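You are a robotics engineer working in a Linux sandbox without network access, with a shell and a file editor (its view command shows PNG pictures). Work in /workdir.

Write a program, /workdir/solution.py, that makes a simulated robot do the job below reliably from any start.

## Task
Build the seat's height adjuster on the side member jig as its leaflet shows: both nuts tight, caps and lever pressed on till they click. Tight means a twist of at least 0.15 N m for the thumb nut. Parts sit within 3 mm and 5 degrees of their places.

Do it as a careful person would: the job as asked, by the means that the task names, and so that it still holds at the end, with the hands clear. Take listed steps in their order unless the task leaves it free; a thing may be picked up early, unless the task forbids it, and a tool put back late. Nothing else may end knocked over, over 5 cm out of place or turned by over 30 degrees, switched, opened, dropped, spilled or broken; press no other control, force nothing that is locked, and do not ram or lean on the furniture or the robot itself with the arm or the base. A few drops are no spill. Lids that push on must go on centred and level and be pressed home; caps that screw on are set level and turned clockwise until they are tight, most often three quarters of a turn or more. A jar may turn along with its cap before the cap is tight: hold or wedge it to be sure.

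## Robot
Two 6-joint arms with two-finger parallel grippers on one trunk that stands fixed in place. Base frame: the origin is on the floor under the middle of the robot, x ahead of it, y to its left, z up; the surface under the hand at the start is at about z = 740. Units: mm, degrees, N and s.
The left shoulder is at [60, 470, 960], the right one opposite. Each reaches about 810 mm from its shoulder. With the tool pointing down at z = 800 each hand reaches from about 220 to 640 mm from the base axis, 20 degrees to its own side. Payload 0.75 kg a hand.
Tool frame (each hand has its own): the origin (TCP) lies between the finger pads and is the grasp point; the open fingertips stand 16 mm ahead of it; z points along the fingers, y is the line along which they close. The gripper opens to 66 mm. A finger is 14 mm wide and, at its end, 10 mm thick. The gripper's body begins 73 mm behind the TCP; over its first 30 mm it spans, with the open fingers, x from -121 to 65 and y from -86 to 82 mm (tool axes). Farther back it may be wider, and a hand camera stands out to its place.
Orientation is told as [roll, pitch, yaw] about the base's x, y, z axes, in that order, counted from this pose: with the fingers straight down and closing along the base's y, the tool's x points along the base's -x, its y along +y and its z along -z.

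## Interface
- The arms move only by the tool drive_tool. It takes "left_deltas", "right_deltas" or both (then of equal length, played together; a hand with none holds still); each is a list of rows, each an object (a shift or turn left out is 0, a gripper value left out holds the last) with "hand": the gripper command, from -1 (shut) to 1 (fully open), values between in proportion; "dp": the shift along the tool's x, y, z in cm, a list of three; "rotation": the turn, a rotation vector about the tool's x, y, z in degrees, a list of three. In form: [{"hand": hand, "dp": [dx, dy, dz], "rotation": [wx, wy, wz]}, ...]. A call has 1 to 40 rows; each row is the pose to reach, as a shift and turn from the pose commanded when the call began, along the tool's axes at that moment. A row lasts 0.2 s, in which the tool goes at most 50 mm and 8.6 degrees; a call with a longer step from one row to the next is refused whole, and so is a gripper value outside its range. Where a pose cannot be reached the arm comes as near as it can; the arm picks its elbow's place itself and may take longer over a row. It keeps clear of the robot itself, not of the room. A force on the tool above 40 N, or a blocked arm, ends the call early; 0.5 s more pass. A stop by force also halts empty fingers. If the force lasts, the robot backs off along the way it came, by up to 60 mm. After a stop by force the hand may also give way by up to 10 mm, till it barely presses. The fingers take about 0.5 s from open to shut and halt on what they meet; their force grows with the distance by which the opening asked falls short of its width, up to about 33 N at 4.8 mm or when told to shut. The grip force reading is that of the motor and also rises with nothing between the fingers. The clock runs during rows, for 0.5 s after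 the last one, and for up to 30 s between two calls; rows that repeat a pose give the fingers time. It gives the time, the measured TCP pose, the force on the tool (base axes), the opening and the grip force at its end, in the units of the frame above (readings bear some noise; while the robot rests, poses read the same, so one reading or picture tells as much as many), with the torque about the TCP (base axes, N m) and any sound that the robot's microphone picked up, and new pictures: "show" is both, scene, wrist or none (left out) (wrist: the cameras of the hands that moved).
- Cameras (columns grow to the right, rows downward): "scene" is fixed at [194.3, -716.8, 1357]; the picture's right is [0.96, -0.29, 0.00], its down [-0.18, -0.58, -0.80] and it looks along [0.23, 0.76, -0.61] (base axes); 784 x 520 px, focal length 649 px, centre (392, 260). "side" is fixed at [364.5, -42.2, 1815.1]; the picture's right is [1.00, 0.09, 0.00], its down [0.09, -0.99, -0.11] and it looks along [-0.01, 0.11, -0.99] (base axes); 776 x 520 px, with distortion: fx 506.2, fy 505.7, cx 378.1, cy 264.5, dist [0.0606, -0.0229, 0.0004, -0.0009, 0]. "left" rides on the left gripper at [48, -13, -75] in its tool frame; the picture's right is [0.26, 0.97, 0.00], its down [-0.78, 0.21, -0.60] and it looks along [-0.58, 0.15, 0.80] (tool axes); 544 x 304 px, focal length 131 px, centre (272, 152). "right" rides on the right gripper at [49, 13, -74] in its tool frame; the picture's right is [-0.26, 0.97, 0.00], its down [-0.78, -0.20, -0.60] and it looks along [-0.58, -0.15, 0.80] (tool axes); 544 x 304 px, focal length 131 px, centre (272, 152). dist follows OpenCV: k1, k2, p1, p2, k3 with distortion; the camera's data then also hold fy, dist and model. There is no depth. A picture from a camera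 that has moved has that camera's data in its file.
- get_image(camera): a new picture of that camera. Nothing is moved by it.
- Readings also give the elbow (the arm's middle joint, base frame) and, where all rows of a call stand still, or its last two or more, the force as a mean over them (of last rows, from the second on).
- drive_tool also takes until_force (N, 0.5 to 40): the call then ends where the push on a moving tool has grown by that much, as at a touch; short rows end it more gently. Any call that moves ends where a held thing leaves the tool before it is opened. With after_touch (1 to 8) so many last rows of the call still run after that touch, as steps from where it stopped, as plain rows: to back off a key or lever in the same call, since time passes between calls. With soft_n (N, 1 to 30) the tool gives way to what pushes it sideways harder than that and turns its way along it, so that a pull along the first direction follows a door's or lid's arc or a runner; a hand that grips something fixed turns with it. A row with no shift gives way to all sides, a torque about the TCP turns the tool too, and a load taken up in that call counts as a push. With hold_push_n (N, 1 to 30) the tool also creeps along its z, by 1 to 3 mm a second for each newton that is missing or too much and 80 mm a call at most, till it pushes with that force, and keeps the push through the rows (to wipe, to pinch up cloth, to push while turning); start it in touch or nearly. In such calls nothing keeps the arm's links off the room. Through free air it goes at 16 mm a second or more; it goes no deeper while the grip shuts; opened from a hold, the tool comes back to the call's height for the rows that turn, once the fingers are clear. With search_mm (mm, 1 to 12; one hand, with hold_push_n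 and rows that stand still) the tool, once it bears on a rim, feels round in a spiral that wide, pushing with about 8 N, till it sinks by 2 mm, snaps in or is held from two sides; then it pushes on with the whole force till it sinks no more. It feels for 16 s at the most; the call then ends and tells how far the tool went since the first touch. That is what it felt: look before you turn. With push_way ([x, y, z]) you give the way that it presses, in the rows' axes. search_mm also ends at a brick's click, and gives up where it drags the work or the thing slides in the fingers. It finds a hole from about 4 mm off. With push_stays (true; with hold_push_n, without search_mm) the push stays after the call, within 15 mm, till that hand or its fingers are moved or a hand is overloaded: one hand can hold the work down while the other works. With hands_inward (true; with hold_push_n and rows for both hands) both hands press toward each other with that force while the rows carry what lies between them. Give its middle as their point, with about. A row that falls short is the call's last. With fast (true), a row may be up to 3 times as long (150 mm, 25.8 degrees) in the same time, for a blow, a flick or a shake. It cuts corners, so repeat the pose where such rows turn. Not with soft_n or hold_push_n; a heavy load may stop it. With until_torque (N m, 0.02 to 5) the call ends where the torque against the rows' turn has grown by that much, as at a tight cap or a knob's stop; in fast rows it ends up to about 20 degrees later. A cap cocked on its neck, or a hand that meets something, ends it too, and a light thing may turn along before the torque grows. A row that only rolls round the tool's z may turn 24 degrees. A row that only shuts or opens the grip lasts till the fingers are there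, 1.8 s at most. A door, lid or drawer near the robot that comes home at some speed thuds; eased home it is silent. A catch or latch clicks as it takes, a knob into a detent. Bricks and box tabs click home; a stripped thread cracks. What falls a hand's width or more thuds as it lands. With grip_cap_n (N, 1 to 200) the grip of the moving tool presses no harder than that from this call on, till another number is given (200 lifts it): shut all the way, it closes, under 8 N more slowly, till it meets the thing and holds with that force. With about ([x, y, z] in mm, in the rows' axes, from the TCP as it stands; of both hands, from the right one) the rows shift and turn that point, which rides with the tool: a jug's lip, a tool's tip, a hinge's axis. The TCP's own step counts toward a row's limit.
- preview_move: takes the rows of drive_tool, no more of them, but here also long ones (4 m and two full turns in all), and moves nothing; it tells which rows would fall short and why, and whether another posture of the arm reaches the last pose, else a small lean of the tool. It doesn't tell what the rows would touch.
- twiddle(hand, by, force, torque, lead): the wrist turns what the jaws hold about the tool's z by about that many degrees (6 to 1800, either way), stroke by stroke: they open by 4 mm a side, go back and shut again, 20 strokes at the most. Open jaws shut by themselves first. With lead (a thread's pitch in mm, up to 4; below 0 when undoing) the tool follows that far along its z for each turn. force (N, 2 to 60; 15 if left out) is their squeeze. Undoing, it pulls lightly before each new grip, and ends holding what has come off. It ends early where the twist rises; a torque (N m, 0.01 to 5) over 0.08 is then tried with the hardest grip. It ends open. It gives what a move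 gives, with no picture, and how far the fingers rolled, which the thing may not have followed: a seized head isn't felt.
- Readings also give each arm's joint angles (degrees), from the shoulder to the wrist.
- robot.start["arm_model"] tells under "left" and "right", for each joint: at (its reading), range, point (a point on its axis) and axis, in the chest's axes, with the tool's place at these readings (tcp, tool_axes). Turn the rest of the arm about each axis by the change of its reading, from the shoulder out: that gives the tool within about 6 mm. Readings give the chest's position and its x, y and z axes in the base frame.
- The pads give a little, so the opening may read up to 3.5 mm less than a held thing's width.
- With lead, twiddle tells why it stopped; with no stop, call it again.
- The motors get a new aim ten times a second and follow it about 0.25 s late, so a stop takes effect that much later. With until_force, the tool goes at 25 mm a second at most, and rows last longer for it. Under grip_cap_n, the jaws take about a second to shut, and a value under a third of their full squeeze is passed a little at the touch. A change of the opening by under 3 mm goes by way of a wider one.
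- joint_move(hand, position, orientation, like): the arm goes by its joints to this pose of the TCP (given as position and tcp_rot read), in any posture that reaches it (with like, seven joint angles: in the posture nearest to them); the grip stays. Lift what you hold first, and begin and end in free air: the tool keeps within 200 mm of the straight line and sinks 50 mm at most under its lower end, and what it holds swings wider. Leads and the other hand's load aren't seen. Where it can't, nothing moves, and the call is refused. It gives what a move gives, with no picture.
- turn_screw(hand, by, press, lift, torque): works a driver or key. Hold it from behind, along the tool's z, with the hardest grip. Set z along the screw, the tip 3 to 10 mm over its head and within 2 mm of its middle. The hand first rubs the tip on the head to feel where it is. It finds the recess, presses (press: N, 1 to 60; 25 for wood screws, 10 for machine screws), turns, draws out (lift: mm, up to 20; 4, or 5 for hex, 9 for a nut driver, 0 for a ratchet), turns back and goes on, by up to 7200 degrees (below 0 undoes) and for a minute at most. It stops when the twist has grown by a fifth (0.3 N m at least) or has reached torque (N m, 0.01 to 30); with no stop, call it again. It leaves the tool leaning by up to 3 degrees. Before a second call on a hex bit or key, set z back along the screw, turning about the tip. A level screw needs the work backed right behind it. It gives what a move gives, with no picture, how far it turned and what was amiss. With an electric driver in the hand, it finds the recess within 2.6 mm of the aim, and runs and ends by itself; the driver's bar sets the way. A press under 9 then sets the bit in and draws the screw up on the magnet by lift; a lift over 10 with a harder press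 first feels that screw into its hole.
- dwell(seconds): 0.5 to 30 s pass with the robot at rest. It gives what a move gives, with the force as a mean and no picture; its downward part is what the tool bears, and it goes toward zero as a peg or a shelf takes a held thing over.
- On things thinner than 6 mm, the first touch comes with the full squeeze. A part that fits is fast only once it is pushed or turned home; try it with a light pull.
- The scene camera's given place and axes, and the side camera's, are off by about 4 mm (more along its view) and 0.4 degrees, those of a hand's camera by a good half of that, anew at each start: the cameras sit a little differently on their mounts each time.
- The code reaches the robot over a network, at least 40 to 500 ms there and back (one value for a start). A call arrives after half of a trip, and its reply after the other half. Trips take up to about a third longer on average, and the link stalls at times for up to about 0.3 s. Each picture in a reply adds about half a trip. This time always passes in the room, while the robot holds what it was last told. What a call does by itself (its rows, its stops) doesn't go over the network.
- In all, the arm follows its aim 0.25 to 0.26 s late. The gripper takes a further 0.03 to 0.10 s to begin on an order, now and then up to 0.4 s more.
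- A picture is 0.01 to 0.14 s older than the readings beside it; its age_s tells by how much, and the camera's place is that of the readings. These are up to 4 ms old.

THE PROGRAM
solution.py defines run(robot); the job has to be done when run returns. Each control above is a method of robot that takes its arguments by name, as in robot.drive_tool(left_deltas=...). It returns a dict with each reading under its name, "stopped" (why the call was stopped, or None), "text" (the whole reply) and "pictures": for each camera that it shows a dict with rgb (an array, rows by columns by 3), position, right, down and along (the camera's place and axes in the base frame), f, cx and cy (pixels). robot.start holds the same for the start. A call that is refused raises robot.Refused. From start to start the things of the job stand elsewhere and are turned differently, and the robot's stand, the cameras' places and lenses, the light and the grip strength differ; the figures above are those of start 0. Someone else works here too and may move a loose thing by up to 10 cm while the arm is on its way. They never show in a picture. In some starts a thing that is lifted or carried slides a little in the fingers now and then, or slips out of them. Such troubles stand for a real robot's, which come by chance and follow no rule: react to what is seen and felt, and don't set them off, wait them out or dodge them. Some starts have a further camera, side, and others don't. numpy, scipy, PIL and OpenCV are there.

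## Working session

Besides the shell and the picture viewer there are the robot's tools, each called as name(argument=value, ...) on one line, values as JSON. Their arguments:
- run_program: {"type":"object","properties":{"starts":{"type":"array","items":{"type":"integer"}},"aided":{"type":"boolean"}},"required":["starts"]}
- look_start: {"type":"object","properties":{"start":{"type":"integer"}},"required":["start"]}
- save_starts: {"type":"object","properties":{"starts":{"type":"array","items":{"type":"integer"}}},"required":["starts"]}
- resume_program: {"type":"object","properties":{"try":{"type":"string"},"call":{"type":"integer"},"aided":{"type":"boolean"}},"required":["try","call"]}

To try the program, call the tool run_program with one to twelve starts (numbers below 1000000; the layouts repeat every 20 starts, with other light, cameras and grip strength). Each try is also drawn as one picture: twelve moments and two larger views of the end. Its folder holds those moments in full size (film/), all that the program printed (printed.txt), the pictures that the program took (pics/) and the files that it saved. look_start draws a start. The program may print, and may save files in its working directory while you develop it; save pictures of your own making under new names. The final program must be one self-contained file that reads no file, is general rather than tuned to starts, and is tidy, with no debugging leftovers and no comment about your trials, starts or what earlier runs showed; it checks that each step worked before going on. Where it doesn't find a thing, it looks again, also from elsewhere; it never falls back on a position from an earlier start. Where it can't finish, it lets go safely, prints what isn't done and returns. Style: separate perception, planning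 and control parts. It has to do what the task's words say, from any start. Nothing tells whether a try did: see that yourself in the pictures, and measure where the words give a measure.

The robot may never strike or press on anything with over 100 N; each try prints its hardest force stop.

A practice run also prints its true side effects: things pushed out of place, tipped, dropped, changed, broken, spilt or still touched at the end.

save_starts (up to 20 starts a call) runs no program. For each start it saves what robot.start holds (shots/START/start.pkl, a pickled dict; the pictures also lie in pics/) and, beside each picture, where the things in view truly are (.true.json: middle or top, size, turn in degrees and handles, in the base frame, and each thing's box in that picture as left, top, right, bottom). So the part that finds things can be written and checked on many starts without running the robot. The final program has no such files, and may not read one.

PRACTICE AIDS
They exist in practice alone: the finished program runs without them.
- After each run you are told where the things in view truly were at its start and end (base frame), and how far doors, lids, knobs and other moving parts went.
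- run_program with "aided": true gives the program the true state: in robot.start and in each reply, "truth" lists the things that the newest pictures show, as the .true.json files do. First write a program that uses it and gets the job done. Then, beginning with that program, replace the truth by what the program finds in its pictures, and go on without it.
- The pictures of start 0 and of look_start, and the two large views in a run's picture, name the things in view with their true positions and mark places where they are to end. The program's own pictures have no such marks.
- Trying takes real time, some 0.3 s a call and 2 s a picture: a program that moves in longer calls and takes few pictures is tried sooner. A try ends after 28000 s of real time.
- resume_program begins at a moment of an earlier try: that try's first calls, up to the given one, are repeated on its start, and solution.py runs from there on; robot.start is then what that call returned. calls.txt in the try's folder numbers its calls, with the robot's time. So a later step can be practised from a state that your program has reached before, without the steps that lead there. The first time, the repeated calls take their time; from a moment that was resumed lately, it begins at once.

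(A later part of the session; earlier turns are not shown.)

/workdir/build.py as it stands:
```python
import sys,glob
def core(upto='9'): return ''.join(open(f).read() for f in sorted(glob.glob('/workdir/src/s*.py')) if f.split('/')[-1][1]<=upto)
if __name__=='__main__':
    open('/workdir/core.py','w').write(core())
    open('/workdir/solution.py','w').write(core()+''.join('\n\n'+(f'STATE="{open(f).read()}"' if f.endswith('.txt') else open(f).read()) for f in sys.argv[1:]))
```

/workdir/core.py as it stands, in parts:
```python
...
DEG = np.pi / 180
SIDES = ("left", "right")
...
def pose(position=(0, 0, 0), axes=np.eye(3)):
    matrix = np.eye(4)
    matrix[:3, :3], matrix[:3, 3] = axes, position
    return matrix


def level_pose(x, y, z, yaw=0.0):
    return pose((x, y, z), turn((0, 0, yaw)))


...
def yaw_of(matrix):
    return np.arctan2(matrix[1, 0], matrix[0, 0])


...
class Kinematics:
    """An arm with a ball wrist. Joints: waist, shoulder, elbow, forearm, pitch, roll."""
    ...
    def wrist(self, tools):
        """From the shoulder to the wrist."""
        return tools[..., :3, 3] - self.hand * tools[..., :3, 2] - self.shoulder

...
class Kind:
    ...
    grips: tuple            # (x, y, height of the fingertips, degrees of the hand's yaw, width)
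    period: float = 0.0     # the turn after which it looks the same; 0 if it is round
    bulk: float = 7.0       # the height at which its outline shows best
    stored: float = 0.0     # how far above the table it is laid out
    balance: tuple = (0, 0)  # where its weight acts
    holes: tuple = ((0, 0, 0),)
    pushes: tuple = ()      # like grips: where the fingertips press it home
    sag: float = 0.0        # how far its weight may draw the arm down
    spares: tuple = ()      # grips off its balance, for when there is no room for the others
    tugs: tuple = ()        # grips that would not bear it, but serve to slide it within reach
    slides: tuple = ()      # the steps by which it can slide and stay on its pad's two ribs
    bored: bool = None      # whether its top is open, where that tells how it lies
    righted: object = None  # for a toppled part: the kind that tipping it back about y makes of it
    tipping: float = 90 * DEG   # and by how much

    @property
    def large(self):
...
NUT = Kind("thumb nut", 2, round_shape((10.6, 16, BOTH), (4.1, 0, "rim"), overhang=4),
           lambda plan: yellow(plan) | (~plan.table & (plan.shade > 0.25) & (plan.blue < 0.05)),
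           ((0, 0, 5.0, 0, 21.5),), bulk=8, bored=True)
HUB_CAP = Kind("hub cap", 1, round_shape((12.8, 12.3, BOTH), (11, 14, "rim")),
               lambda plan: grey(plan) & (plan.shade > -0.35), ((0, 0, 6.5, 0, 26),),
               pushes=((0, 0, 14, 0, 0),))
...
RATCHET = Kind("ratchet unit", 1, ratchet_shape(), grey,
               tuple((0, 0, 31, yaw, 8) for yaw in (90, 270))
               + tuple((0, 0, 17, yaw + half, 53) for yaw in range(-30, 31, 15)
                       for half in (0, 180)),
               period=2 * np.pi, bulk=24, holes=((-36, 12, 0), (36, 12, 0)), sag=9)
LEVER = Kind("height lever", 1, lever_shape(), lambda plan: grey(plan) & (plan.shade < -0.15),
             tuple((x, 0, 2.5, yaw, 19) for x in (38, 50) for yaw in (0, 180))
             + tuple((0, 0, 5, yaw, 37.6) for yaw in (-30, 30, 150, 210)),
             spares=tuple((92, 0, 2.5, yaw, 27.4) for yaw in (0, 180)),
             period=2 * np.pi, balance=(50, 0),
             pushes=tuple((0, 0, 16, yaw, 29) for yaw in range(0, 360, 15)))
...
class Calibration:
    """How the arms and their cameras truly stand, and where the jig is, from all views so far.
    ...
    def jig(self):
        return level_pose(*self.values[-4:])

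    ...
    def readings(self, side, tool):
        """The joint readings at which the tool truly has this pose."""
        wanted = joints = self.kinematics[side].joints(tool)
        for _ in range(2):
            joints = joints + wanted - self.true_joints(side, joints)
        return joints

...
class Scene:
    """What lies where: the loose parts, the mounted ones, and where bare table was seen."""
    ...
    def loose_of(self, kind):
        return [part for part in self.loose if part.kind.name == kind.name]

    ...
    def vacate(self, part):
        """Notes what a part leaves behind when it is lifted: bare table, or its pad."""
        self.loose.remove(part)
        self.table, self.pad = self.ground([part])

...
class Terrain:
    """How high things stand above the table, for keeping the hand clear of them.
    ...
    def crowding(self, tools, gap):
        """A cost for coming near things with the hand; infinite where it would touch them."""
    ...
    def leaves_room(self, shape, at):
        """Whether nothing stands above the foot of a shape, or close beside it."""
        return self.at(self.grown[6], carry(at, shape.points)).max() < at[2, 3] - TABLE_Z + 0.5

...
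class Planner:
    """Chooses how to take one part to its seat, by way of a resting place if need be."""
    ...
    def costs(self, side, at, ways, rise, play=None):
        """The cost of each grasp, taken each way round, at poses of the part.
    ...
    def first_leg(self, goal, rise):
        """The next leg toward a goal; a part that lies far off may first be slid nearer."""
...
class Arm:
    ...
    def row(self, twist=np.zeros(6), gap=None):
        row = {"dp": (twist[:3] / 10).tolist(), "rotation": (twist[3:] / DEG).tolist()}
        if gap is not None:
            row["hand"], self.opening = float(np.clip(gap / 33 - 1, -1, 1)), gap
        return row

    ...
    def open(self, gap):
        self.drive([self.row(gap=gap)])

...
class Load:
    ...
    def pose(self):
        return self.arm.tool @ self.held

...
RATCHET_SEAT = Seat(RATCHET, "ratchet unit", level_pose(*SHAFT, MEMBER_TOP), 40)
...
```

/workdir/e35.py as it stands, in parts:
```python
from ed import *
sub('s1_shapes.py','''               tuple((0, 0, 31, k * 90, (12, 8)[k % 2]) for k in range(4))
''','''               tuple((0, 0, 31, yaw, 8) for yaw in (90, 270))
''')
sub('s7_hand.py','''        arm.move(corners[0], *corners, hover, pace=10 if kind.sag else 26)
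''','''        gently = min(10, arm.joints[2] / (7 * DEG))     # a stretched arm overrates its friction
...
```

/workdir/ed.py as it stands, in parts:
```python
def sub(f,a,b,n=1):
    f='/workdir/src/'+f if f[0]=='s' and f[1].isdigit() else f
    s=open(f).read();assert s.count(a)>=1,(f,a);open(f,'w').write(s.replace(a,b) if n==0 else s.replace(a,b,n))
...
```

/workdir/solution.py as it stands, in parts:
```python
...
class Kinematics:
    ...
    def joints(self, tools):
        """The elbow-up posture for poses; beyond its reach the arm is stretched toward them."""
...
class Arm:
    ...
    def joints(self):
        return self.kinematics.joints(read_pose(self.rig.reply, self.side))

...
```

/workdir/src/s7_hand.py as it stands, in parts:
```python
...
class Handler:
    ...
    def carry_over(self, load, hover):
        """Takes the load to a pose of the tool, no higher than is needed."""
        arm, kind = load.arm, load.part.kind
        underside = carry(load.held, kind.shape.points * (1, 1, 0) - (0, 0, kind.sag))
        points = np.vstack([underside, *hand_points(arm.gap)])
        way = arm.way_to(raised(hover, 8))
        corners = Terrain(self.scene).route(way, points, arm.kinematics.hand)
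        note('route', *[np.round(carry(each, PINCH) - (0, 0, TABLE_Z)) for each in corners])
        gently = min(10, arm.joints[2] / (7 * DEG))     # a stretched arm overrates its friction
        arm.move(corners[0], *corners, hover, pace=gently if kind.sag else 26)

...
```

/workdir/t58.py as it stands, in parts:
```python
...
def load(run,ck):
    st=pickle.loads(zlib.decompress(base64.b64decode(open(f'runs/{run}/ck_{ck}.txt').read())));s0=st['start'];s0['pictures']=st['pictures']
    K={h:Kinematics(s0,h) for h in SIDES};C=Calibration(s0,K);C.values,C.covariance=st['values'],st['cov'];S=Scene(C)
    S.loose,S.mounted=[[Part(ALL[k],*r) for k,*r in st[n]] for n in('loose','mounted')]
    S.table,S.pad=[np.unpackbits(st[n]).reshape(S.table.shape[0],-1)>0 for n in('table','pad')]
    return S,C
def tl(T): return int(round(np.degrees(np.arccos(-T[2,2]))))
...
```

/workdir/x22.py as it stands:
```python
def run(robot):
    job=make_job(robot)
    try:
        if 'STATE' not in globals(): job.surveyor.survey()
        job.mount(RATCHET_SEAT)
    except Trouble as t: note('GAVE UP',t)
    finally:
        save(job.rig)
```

View /workdir/runs/051_start547/film.png

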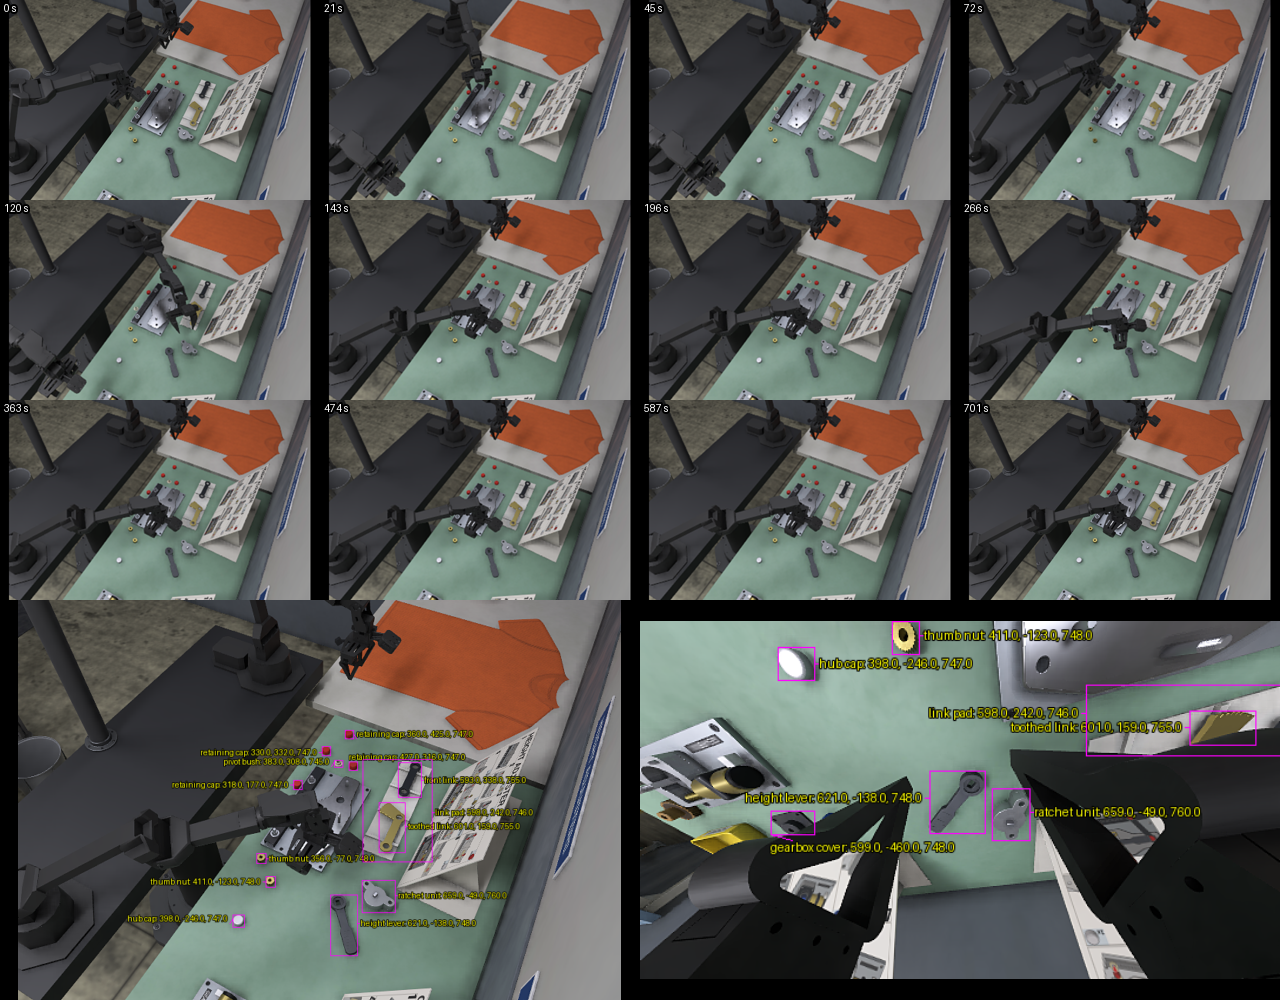

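```bash
cd /workdir && cat > t97.py <<'E'
from t58 import *
import core,time;core.note=lambda *a:None
S,C=load('048_start567',8)
p=S.loose_of(RATCHET)[0];print(p.pose[:3,3],yaw_of(p.pose)/DEG,C.kinematics['right'].hand,C.kinematics['right'].longest_span,C.values[:6]/DEG)
S.vacate(p);S.loose.append(p)
p.pose=level_pose(658.5,-48,740,yaw_of(p.pose)-4*DEG)
P=Planner(S,p)
tools=p.pose@P.hands
J=C.readings('right',tools)/DEG
for j,T,w in zip(J,tools,P.widths):
    if tl(T)>=40 and T[0,2]>0 and T[1,2]>0: print(w,tl(T),int(np.degrees(np.arctan2(T[1,2],T[0,2]))),j.round(),np.linalg.norm(C.kinematics['right'].wrist(T)).round(),P.terrain.crowding(T,min(66,w+8)))
E
python3 build.py; python3 t97.py; python3 - <<'E'
import pickle
s=pickle.load(open('/workdir/shots/0/start.pkl','rb'));print(s['arm_model']['right']['range'],s['arm_model']['right']['at'])
E
```

```text
[610.34  14.07 739.71] -12.234928636167053 199.7132694639993 605.8848699918656 [-0.8  -0.1   0.06  2.57  0.83 -1.72]
8.0 40 73 [ 27.  91.  -0.  32.  62. -59.] 632.0 0.0
8.0 44 73 [ 27.  92.  -0.  37.  59. -62.] 625.0 0.0
53.0 40 13 [ 40.  93.  -0. -21.  51.  29.] 609.0 0.0
53.0 44 13 [ 40.  85.  17. -28.  40.  38.] 599.0 0.0
[[-175.0, 175.0], [-104.0, 70.0], [0.0, 0.0], [2.0, 178.0], [-175.0, 175.0], [-105.0, 126.0], [-175.0, 175.0]] [55.09, 32.91, 0.0, 48.06, 0.09, 99.86, 54.93]
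```

```bash
cd /workdir && cat > t98.py <<'E'
from t58 import *
import core,time,glob;core.note=lambda *a:None
rng=np.random.default_rng(0)
runs={int(r[-3:])%20:r[5:] for r in sorted(glob.glob('runs/039*')+glob.glob('runs/041*')+glob.glob('runs/046*')+glob.glob('runs/048*')) if glob.glob(r+'/ck_11.txt')}
ears=tuple((x,12,17,base+d,21.2) for x,base in((-36,-18),(36,198)) for d in(-24,-12,0,12,24))
shaft=tuple((0,0,31,y,11) for y in range(0,360,15))
def fits(S,p,grips):
    P=Planner(S,p,grips);return min(P.costs(s,p.pose,P.ways,15,15).min() for s in SIDES)
tot={}
for kind,ck in((RATCHET,8),(LEVER,11),(NUT,9),(HUB_CAP,12)):
  rows=[]
  for lay in sorted(runs):
    S,C=load(runs[lay],ck)
    if not S.loose_of(kind): continue
    p=S.loose_of(kind)[0];p0=p.pose.copy();S.vacate(p);T=Terrain(S);S.loose.append(p);res=[]
    for k in range(300):
        a,r=rng.uniform(0,2*np.pi),rng.uniform(50,100)
        p.pose=pose((r*np.cos(a),r*np.sin(a),0))@p0@level_pose(0,0,0,rng.uniform(-.2,.2));p.pose[2,3]=740
        if not T.leaves_room(kind.shape,p.pose): continue
        c=fits(S,p,None);row=[np.isinf(c)]*3
        if kind is RATCHET and row[0]: row=[True,np.isinf(fits(S,p,ears)),np.isinf(fits(S,p,ears+shaft))]
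        res.append(row)
        if len(res)==(24 if kind is RATCHET else 10):break
    if res: rows.append(np.mean(res,0));print(kind.name,lay,p0[:2,3].round(),len(res),rows[-1].round(2)) if rows[-1][0] else None
  print(kind.name,'ALL',len(rows),np.mean(rows,0).round(3),flush=True)
E
timeout 400 python3 t98.py
```

```text
ratchet unit 7 [610.  14.] 24 [0.58 0.58 0.5 ]
ratchet unit 11 [617. -19.] 24 [0.29 0.   0.  ]
ratchet unit ALL 20 [0.04 0.03 0.03]
height lever 7 [583. -95.] 10 [0.6 0.6 0.6]
height lever 11 [ 609. -116.] 10 [0.1 0.1 0.1]
height lever ALL 20 [0.04 0.04 0.04]
thumb nut 3 [ 315. -416.] 10 [0.2 0.2 0.2]
thumb nut 7 [354. -75.] 10 [0.1 0.1 0.1]
thumb nut 16 [287. -54.] 10 [0.1 0.1 0.1]
thumb nut 17 [263. -74.] 10 [0.2 0.2 0.2]
thumb nut 18 [287.   0.] 10 [0.1 0.1 0.1]
thumb nut ALL 20 [0.04 0.04 0.04]
```

```bash
cd /workdir && python3 - <<'E'
import glob,re,numpy as np,collections
cnt=collections.Counter();n=0
for f in sorted(glob.glob('runs/03[5-9]*/notes.txt')+glob.glob('runs/04[1-8]*/notes.txt')):
    L=open(f).read().split('\n')
    if not any('CHECKPOINT 12' in l for l in L) or not any('CHECKPOINT 0' in l for l in L): continue
    n+=1;last=None;flag=False
    for l in L:
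        m=re.match(r'\d+ (.*) (left|right) cost (\S+) tilt \S+ (\w+) \[\s*(\S+)\s+(\S+)\s+(\S+)\s*\]',l)
        if 'TROUBLE' in l and 'not where it was' in l: flag=True
        elif m:
            p=np.array([float(m[5]),float(m[6])])
            if flag and last and last[0]==m[1] and m[1].split()[0] in('ratchet','lever','hub','toothed','front') and np.linalg.norm(p-last[1])>20:
                d=min(np.hypot(p[0]-60,p[1]-s) for s in(470,-470));d0=min(np.hypot(last[1][0]-60,last[1][1]-s) for s in(470,-470))
                print(f[5:17],m[1],last[1].round(),(p-last[1]).round(),round(np.linalg.norm(p-last[1])),'d',round(d0),round(d));cnt[m[1]]+=1
            last=(m[1],p);flag=False
print(n,cnt)
E
```

```text
037_start412 lever [ 511. -341.] [57.  7.] 58 d 469 526
039_start508 lever [ 482. -170.] [53. 24.] 58 d 518 575
046_start537 ratchet unit [ 562. -261.] [-14. -76.] 78 d 544 507
046_start538 ratchet unit [ 454. -369.] [65.  4.] 65 d 407 470
048_start553 ratchet unit [544. -24.] [ 26. -44.] 51 d 658 649
56 Counter({'ratchet unit': 3, 'lever': 2})
```

```bash
cd /workdir && cat > e36.py <<'E'
from ed import *
sub('s1_shapes.py','''                       for half in (0, 180)),
               period=2 * np.pi, bulk=24,''','''                       for half in (0, 180)),
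               spares=tuple((0, 0, 31, yaw, 11) for yaw in range(0, 360, 20)),
               period=2 * np.pi, bulk=24,''')
sub('s1_shapes.py','''# grips off its balance, for when there is no room for the others''','''# less sure grips, for when there is no room or reach for the others''')
E
python3 e36.py; sed -i 's/    job=make_job(robot)/    job=make_job(robot);Job.TRIES=10/' x22.py; python3 build.py dev.py x22.py; cat > t99.py <<'E'
from t58 import *
import core,time;core.note=lambda *a:None
S,C=load('048_start567',8)
p=S.loose_of(RATCHET)[0];p0=p.pose
S.vacate(p);S.loose.append(p)
for at in (p0,level_pose(658.5,-48,740,yaw_of(p0)-4*DEG)):
    p.pose=at;t=time.time()
    leg=Planner(S,p).first_leg(C.jig@RATCHET_SEAT.pose,45);print(leg.side,leg.cost,leg.width,tl(leg.placing),leg.rest is not None and leg.rest[:3,3],time.time()-t)
E
python3 t99.py
```

```text
left 18.86743360905086 53.0 40 [447.48 142.25 766.  ] 7.708268404006958
right 49.49215190662016 11.0 44 [447.52 127.25 766.  ] 6.705669403076172
```

run_program(starts=[547])

```text
start 547: the program ran to its end; ended at 222 s after 136 calls; force stops 0; side effects: none; picture: runs/052_start547/film.png
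truly, at the start (base frame, mm): pivot bush middle [312.0, 50.0, 745.0], turned 72.0 degrees; pivot bush middle [383.0, 308.0, 745.0], turned 155.0 degrees; front link middle [593.0, 338.0, 755.0], turned -87.0 degrees; toothed link middle [601.0, 159.0, 755.0], turned -87.0 degrees; ratchet unit middle [612.0, 11.0, 760.0], turned -102.0 degrees; retaining cap middle [427.0, 316.0, 747.0], turned -174.0 degrees; retaining cap middle [360.0, 425.0, 747.0], turned 88.0 degrees; retaining cap middle [330.0, 332.0, 747.0], turned 155.0 degrees; retaining cap middle [318.0, 177.0, 747.0], turned -153.0 degrees; thumb nut middle [356.0, -77.0, 748.0], turned -14.0 degrees; thumb nut middle [411.0, -123.0, 748.0], turned -55.0 degrees; height lever middle [621.0, -138.0, 748.0], turned 131.0 degrees; hub cap middle [398.0, -246.0, 747.0], turned -165.0 degrees; link pad middle [598.0, 242.0, 746.0], turned -87.0 degrees; knurled nut middle [595.0, -370.0, 748.0], turned 90.0 degrees
truly, at the end (base frame, mm): pivot bush middle [312.0, 50.0, 745.0], turned 72.0 degrees; pivot bush middle [383.0, 308.0, 745.0], turned 155.0 degrees; front link middle [593.0, 338.0, 755.0], turned -87.0 degrees; toothed link middle [601.0, 159.0, 755.0], turned -87.0 degrees; ratchet unit middle [450.0, 93.0, 786.0], turned -90.0 degrees; retaining cap middle [427.0, 316.0, 747.0], turned -174.0 degrees; retaining cap middle [360.0, 425.0, 747.0], turned 88.0 degrees; retaining cap middle [330.0, 332.0, 747.0], turned 155.0 degrees; retaining cap middle [318.0, 177.0, 747.0], turned -153.0 degrees; thumb nut middle [356.0, -77.0, 748.0], turned -14.0 degrees; thumb nut middle [411.0, -123.0, 748.0], turned -55.0 degrees; height lever middle [621.0, -138.0, 748.0], turned 131.0 degrees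; hub cap middle [398.0, -246.0, 747.0], turned -165.0 degrees; link pad middle [598.0, 242.0, 746.0], turned -87.0 degrees; gear middle [430.0, -630.0, 754.0], turned 90.0 degrees; stripped gear middle [506.0, -630.0, 754.0], turned 90.0 degrees
```

```bash
cd /workdir && grep -v "drift\|track\|postures" runs/052_start547/notes.txt | cut -c1-160 | sed -n 15,22p; cat > t100.py <<'E'
from t58 import *
d=pickle.load(open('runs/051_start547/log.pkl','rb'));s0=d['start']
print([(i,e['n'],e['kind']) for i,e in enumerate(d['log'])][44:58])
K={h:Kinematics(s0,h) for h in SIDES};C=Calibration(s0,K);S=Scene(C)
n=d['log'][53]['n']
st=dict(call=n,start={k:v for k,v in s0.items() if k!='pictures'},pictures={h:s0['pictures'][h] for h in SIDES},active='left',values=C.values,cov=C.covariance,sightings=C.sightings,loose=[],mounted=[],table=np.packbits(S.table),pad=np.packbits(S.pad),arms={h:(None,False) for h in SIDES})
open('ck_far.txt','w').write(base64.b64encode(zlib.compress(pickle.dumps(st))).decode());print(n,d['log'][53]['kind'])
E
python3 t100.py; sed "s/if 'STATE' not in globals(): job.surveyor.survey()/job.rig.arms['left'].park();job.surveyor.survey()/" x22.py > x23.py; python3 build.py ck_far.txt dev.py x23.py; sed -n 50,62p runs/051_start547/calls.txt | cut -c1-100
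```

```text
44 ratchet unit left cost 19.03 tilt 40.0 True [610.37  11.31 739.96] w 53.0 False 
59    approach 0 [ 1.17 -1.11  2.79] 1.61
61    approach 1 [ 0.13 -0.07 -0.42] 0.15
67 route [616.  10.  55.] [553.  24.  74.] [510.  54. 108.] [448. 134. 109.] [445. 140. 105.]
79 ratchet unit left cost 1.94 tilt 3.0 False [447.91 144.02 766.  ] w 53.0 False 
93    approach 0 [ 1.31 -0.61  1.26] 1.44
95    approach 1 [-1.5   0.49 -1.33] 1.58
97    approach 2 [-0.24  0.1  -0.41] 0.26
[(44, 49, 'view'), (45, 50, 'call'), (46, 51, 'call'), (47, 53, 'call'), (48, 55, 'call'), (49, 57, 'call'), (50, 59, 'call'), (51, 59, 'view'), (52, 60, 'call'), (53, 61, 'call'), (54, 62, 'call'), (55, 63, 'call'), (56, 64, 'call'), (57, 65, 'call')]
61 call
50 113.9 s drive_tool
51 118.8 s drive_tool
52 118.8 s get_image
53 120.0 s dwell
54 120.1 s get_image
55 121.3 s dwell
56 121.4 s get_image
57 122.6 s dwell
58 122.7 s get_image
59 123.9 s dwell
60 126.8 s drive_tool
61 128.4 s drive_tool
62 132.3 s drive_tool
```

resume_program(try="runs/051_start547", call=61)

```text
start 547: the program ran to its end; ended at 409 s after 135 calls; force stops 1, the hardest at 40 N; side effects: none; picture: runs/053_start547/film.png
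truly, at the start (base frame, mm): pivot bush middle [312.0, 50.0, 745.0], turned 72.0 degrees; pivot bush middle [383.0, 308.0, 745.0], turned 155.0 degrees; front link middle [593.0, 338.0, 755.0], turned -87.0 degrees; toothed link middle [601.0, 159.0, 755.0], turned -87.0 degrees; ratchet unit middle [612.0, 11.0, 760.0], turned -102.0 degrees; retaining cap middle [427.0, 316.0, 747.0], turned -174.0 degrees; retaining cap middle [360.0, 425.0, 747.0], turned 88.0 degrees; retaining cap middle [330.0, 332.0, 747.0], turned 155.0 degrees; retaining cap middle [318.0, 177.0, 747.0], turned -153.0 degrees; thumb nut middle [356.0, -77.0, 748.0], turned -14.0 degrees; thumb nut middle [411.0, -123.0, 748.0], turned -55.0 degrees; height lever middle [621.0, -138.0, 748.0], turned 131.0 degrees; hub cap middle [398.0, -246.0, 747.0], turned -165.0 degrees; link pad middle [598.0, 242.0, 746.0], turned -87.0 degrees; knurled nut middle [595.0, -370.0, 748.0], turned 90.0 degrees
truly, at the end (base frame, mm): pivot bush middle [312.0, 50.0, 745.0], turned 72.0 degrees; pivot bush middle [383.0, 308.0, 745.0], turned 155.0 degrees; front link middle [593.0, 338.0, 755.0], turned -87.0 degrees; toothed link middle [601.0, 159.0, 755.0], turned -87.0 degrees; ratchet unit middle [450.0, 92.0, 786.0], turned -90.0 degrees; retaining cap middle [427.0, 316.0, 747.0], turned -174.0 degrees; retaining cap middle [360.0, 425.0, 747.0], turned 88.0 degrees; retaining cap middle [330.0, 332.0, 747.0], turned 155.0 degrees; retaining cap middle [318.0, 177.0, 747.0], turned -153.0 degrees; thumb nut middle [356.0, -77.0, 748.0], turned -14.0 degrees; thumb nut middle [411.0, -123.0, 748.0], turned -55.0 degrees; height lever middle [621.0, -138.0, 748.0], turned 131.0 degrees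; hub cap middle [398.0, -246.0, 747.0], turned -165.0 degrees; link pad middle [598.0, 242.0, 746.0], turned -87.0 degrees; gear middle [430.0, -630.0, 754.0], turned 90.0 degrees; gearbox cover middle [599.0, -460.0, 748.0], turned -90.0 degrees
ratchet unit: the right arm was stopped: stopped in row 15 (right hand): the force on the tool passed its limit at 40 N (the readings are from after the stop); the commanded pose is now the measured one
ratchet unit: the ratchet unit is not where it was
```

```bash
cd /workdir; grep -v "drift\|track\|postures\|sight" runs/053_start547/notes.txt | cut -c1-200
```

```text
18 calibrated left 720 0.96 0.96 0.94 0.98 0.95 0.95
37 calibrated right 300 0.91 0.86 0.94 0.9 0.95 0.9
45    review hub cap 0.31 0.98
45 ratchet unit right cost 47.53 tilt 44.0 True [656.02 -48.2  739.98] w 11.0 False 
51    approach 0 [1.06 0.05 0.98] 1.06
53 route [658. -46.  68.] [560.   1.  75.] [549.   5.  83.] [498.  30.  95.] [489.  34. 103.] [450.  52. 123.] [419.  67. 123.]
54 TROUBLE the right arm was stopped: stopped in row 15 (right hand): the force on the tool passed its limit at 40 N (the readings are from after the stop); the commanded pose is now the measured one 
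54 route [648. -52.  70.] [563.   1.  74.] [554.   7.  82.] [499.  40.  96.] [485.  48. 103.] [479.  52. 103.]
63 ratchet unit left cost 3.37 tilt 9.0 False [476.61  50.41 766.  ] w 53.0 False 
66    review ratchet unit 0.24 0.94
66 TROUBLE the ratchet unit is not where it was 291.6
78    located ratchet unit 5 0.97 [480.51  49.41 764.65] [-0.67  1.07]
78 ratchet unit left cost 3.97 tilt 15.0 False [480.51  49.41 764.65] w 53.0 False 
92    approach 0 [ 0.66 -0.76  0.26] 1.0
98 route [479.  48. 104.] [473.  56. 103.] [448.  94. 105.]
102    jig 291 0.8 [-0.04 -0.23  0.12]
102 miss [-2.19  1.51 42.75 -0.31 -0.09  0.05] held [ 4.75 -0.4  34.13]
104    approach 0 [ 0.83 -0.38  3.12] 0.95
106    approach 1 [ 0.07  0.66 -1.73] 0.71
108    approach 2 [ 0.83 -0.08 -0.02] 0.85
110    approach 3 [-0.1  -0.94 -1.42] 1.01
112    approach 4 [ 0.28 -0.99  2.9 ] 1.18
114    approach 5 [ 0.87 -0.24  1.84] 0.91
114 entry [-0.88  0.24 40.62]
115 in [-0.78 -0.05 35.02] [-0.2 -1.3  1.7]
116 down [ 0.3  -0.56 -0.08] [ 0.6 -1.8  5.8] False
120 SEATED ratchet unit False 0.84 [ 0.21 -0.02  0.08] [ 0.21 -0.01 -0.09] 0.25 409.3
120 wall 559.9 t 409.3
```

```bash
cd /workdir && python3 - <<'E'
from ed import *
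sub('s7_hand.py','''        gently = min(10, arm.joints[2] / (7 * DEG))     # a stretched arm overrates its friction
''','''        gently = min(10, arm.joints[2] / (7 * DEG))     # at a stretch, friction reads as a push
''')
E
python3 final.py && cp solution.py final_054.py && rm -rf src_054 && cp -r src src_054 && grep -n "note(\|pickle\|open(\|LOG\|STATE" solution.py | head; grep -n "#" solution.py | grep -v "=====" | cut -c1-170 | head -90; wc -l solution.py; python3 -c "import solution"
```

```text
UNUSED run
2427 lines
1735:    def open(self, gap):
1973:            arm.open(leg.width + 4.5)
2021:        load.arm.open(min(66, load.leg.width + Planner.PLACE_PLAY))
2066:            arm.open(min(66, arm.gap + 9))
38:# Geometry
158:# Perception: shapes of the jig, the parts and the fingers
271:# The jig's frame: origin on the table under its middle, x away from the rail, y to the front pivot.
358:    colour: object          # picks its cells from a Plan
359:    grips: tuple            # (x, y, height of the fingertips, degrees of the hand's yaw, width)
360:    period: float = 0.0     # the turn after which it looks the same; 0 if it is round
361:    bulk: float = 7.0       # the height at which its outline shows best
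362:    stored: float = 0.0     # how far above the table it is laid out
363:    balance: tuple = (0, 0)  # where its weight acts
365:    pushes: tuple = ()      # like grips: where the fingertips press it home
366:    sag: float = 0.0        # how far its weight may draw the arm down
367:    spares: tuple = ()      # less sure grips, for when there is no room or reach for the others
368:    tugs: tuple = ()        # grips that would not bear it, but serve to slide it within reach
369:    slides: tuple = ()      # the steps by which it can slide and stay on its pad's two ribs
370:    bored: bool = None      # whether its top is open, where that tells how it lies
371:    righted: object = None  # for a toppled part: the kind that tipping it back about y makes of it
372:    tipping: float = 90 * DEG   # and by how much
428:FAINT = (BUSH, CAP, HUB_CAP)    # their rims may blur into one
454:# What a part that is taken for one kind may turn out to be: seen from above, and from aslant.
486:# Perception: pictures, and fitting shapes to them
712:# Perception: finding things by colour
833:    agreement: float = 0.0      # of its edges with the last view of it
1001:        if part.kind.large:     # its size tells its height
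1107:# Planning
1181:    LANDING = 14.0      # how far from the base plate a part lands that tumbles off its edge
1286:    spin: np.ndarray = None     # how the part is turned on its target
1287:    rest: np.ndarray = None     # where it is put down for another grasp, if it must be
1288:    sliding: bool = False       # whether it is slid there
1289:    origin: np.ndarray = None   # where it lay
1290:    becomes: Kind = None        # for a toppled part: how it will lie
1291:    tip: np.ndarray = field(default_factory=pose)   # and how it is tipped up for that
1303:    PICK_PLAY, PLACE_PLAY = 15.0, 8.0       # a cramped pick makes do with the smaller
1304:    HOLE_BEHIND = 8.0                       # the camera sees little of what is behind the fingers
1489:# Control
1547:    # ---- readings
1587:    # ---- friction
1603:    # ---- commands
1768:# Skills: looking round, picking and placing, fitting
1898:    pushed: bool = False    # against something, so that it may have slid up between the fingers
1972:        if part.kind is BUSH:       # half shut, the fingertips find their depth on its flange
2017:        gently = min(10, arm.joints[2] / (7 * DEG))     # at a stretch, friction reads as a push
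2088:    # ---- with the part in the hand
2125:                if seat.kind.large:     # it tips in the fingers if its hub has stayed on top
2157:            dip = slant * (20 if half > 35 * DEG else 14)   # of the lower finger as it goes round
2204:        if self.seat.pressed and abs(load.held[0, 3]) < 25:     # pressed aside, it would jam
2209:    # ---- with the hand empty
2279:# The job
2288:    clear: float            # its foot is above the pins here
2289:    entry: float = None     # the close fit begins here
2290:    rest: float = 0.0       # it lies here before it is pressed or screwed home
2355:            self.scene.loose.remove(part)       # it is looked for afresh
2426 solution.py
```

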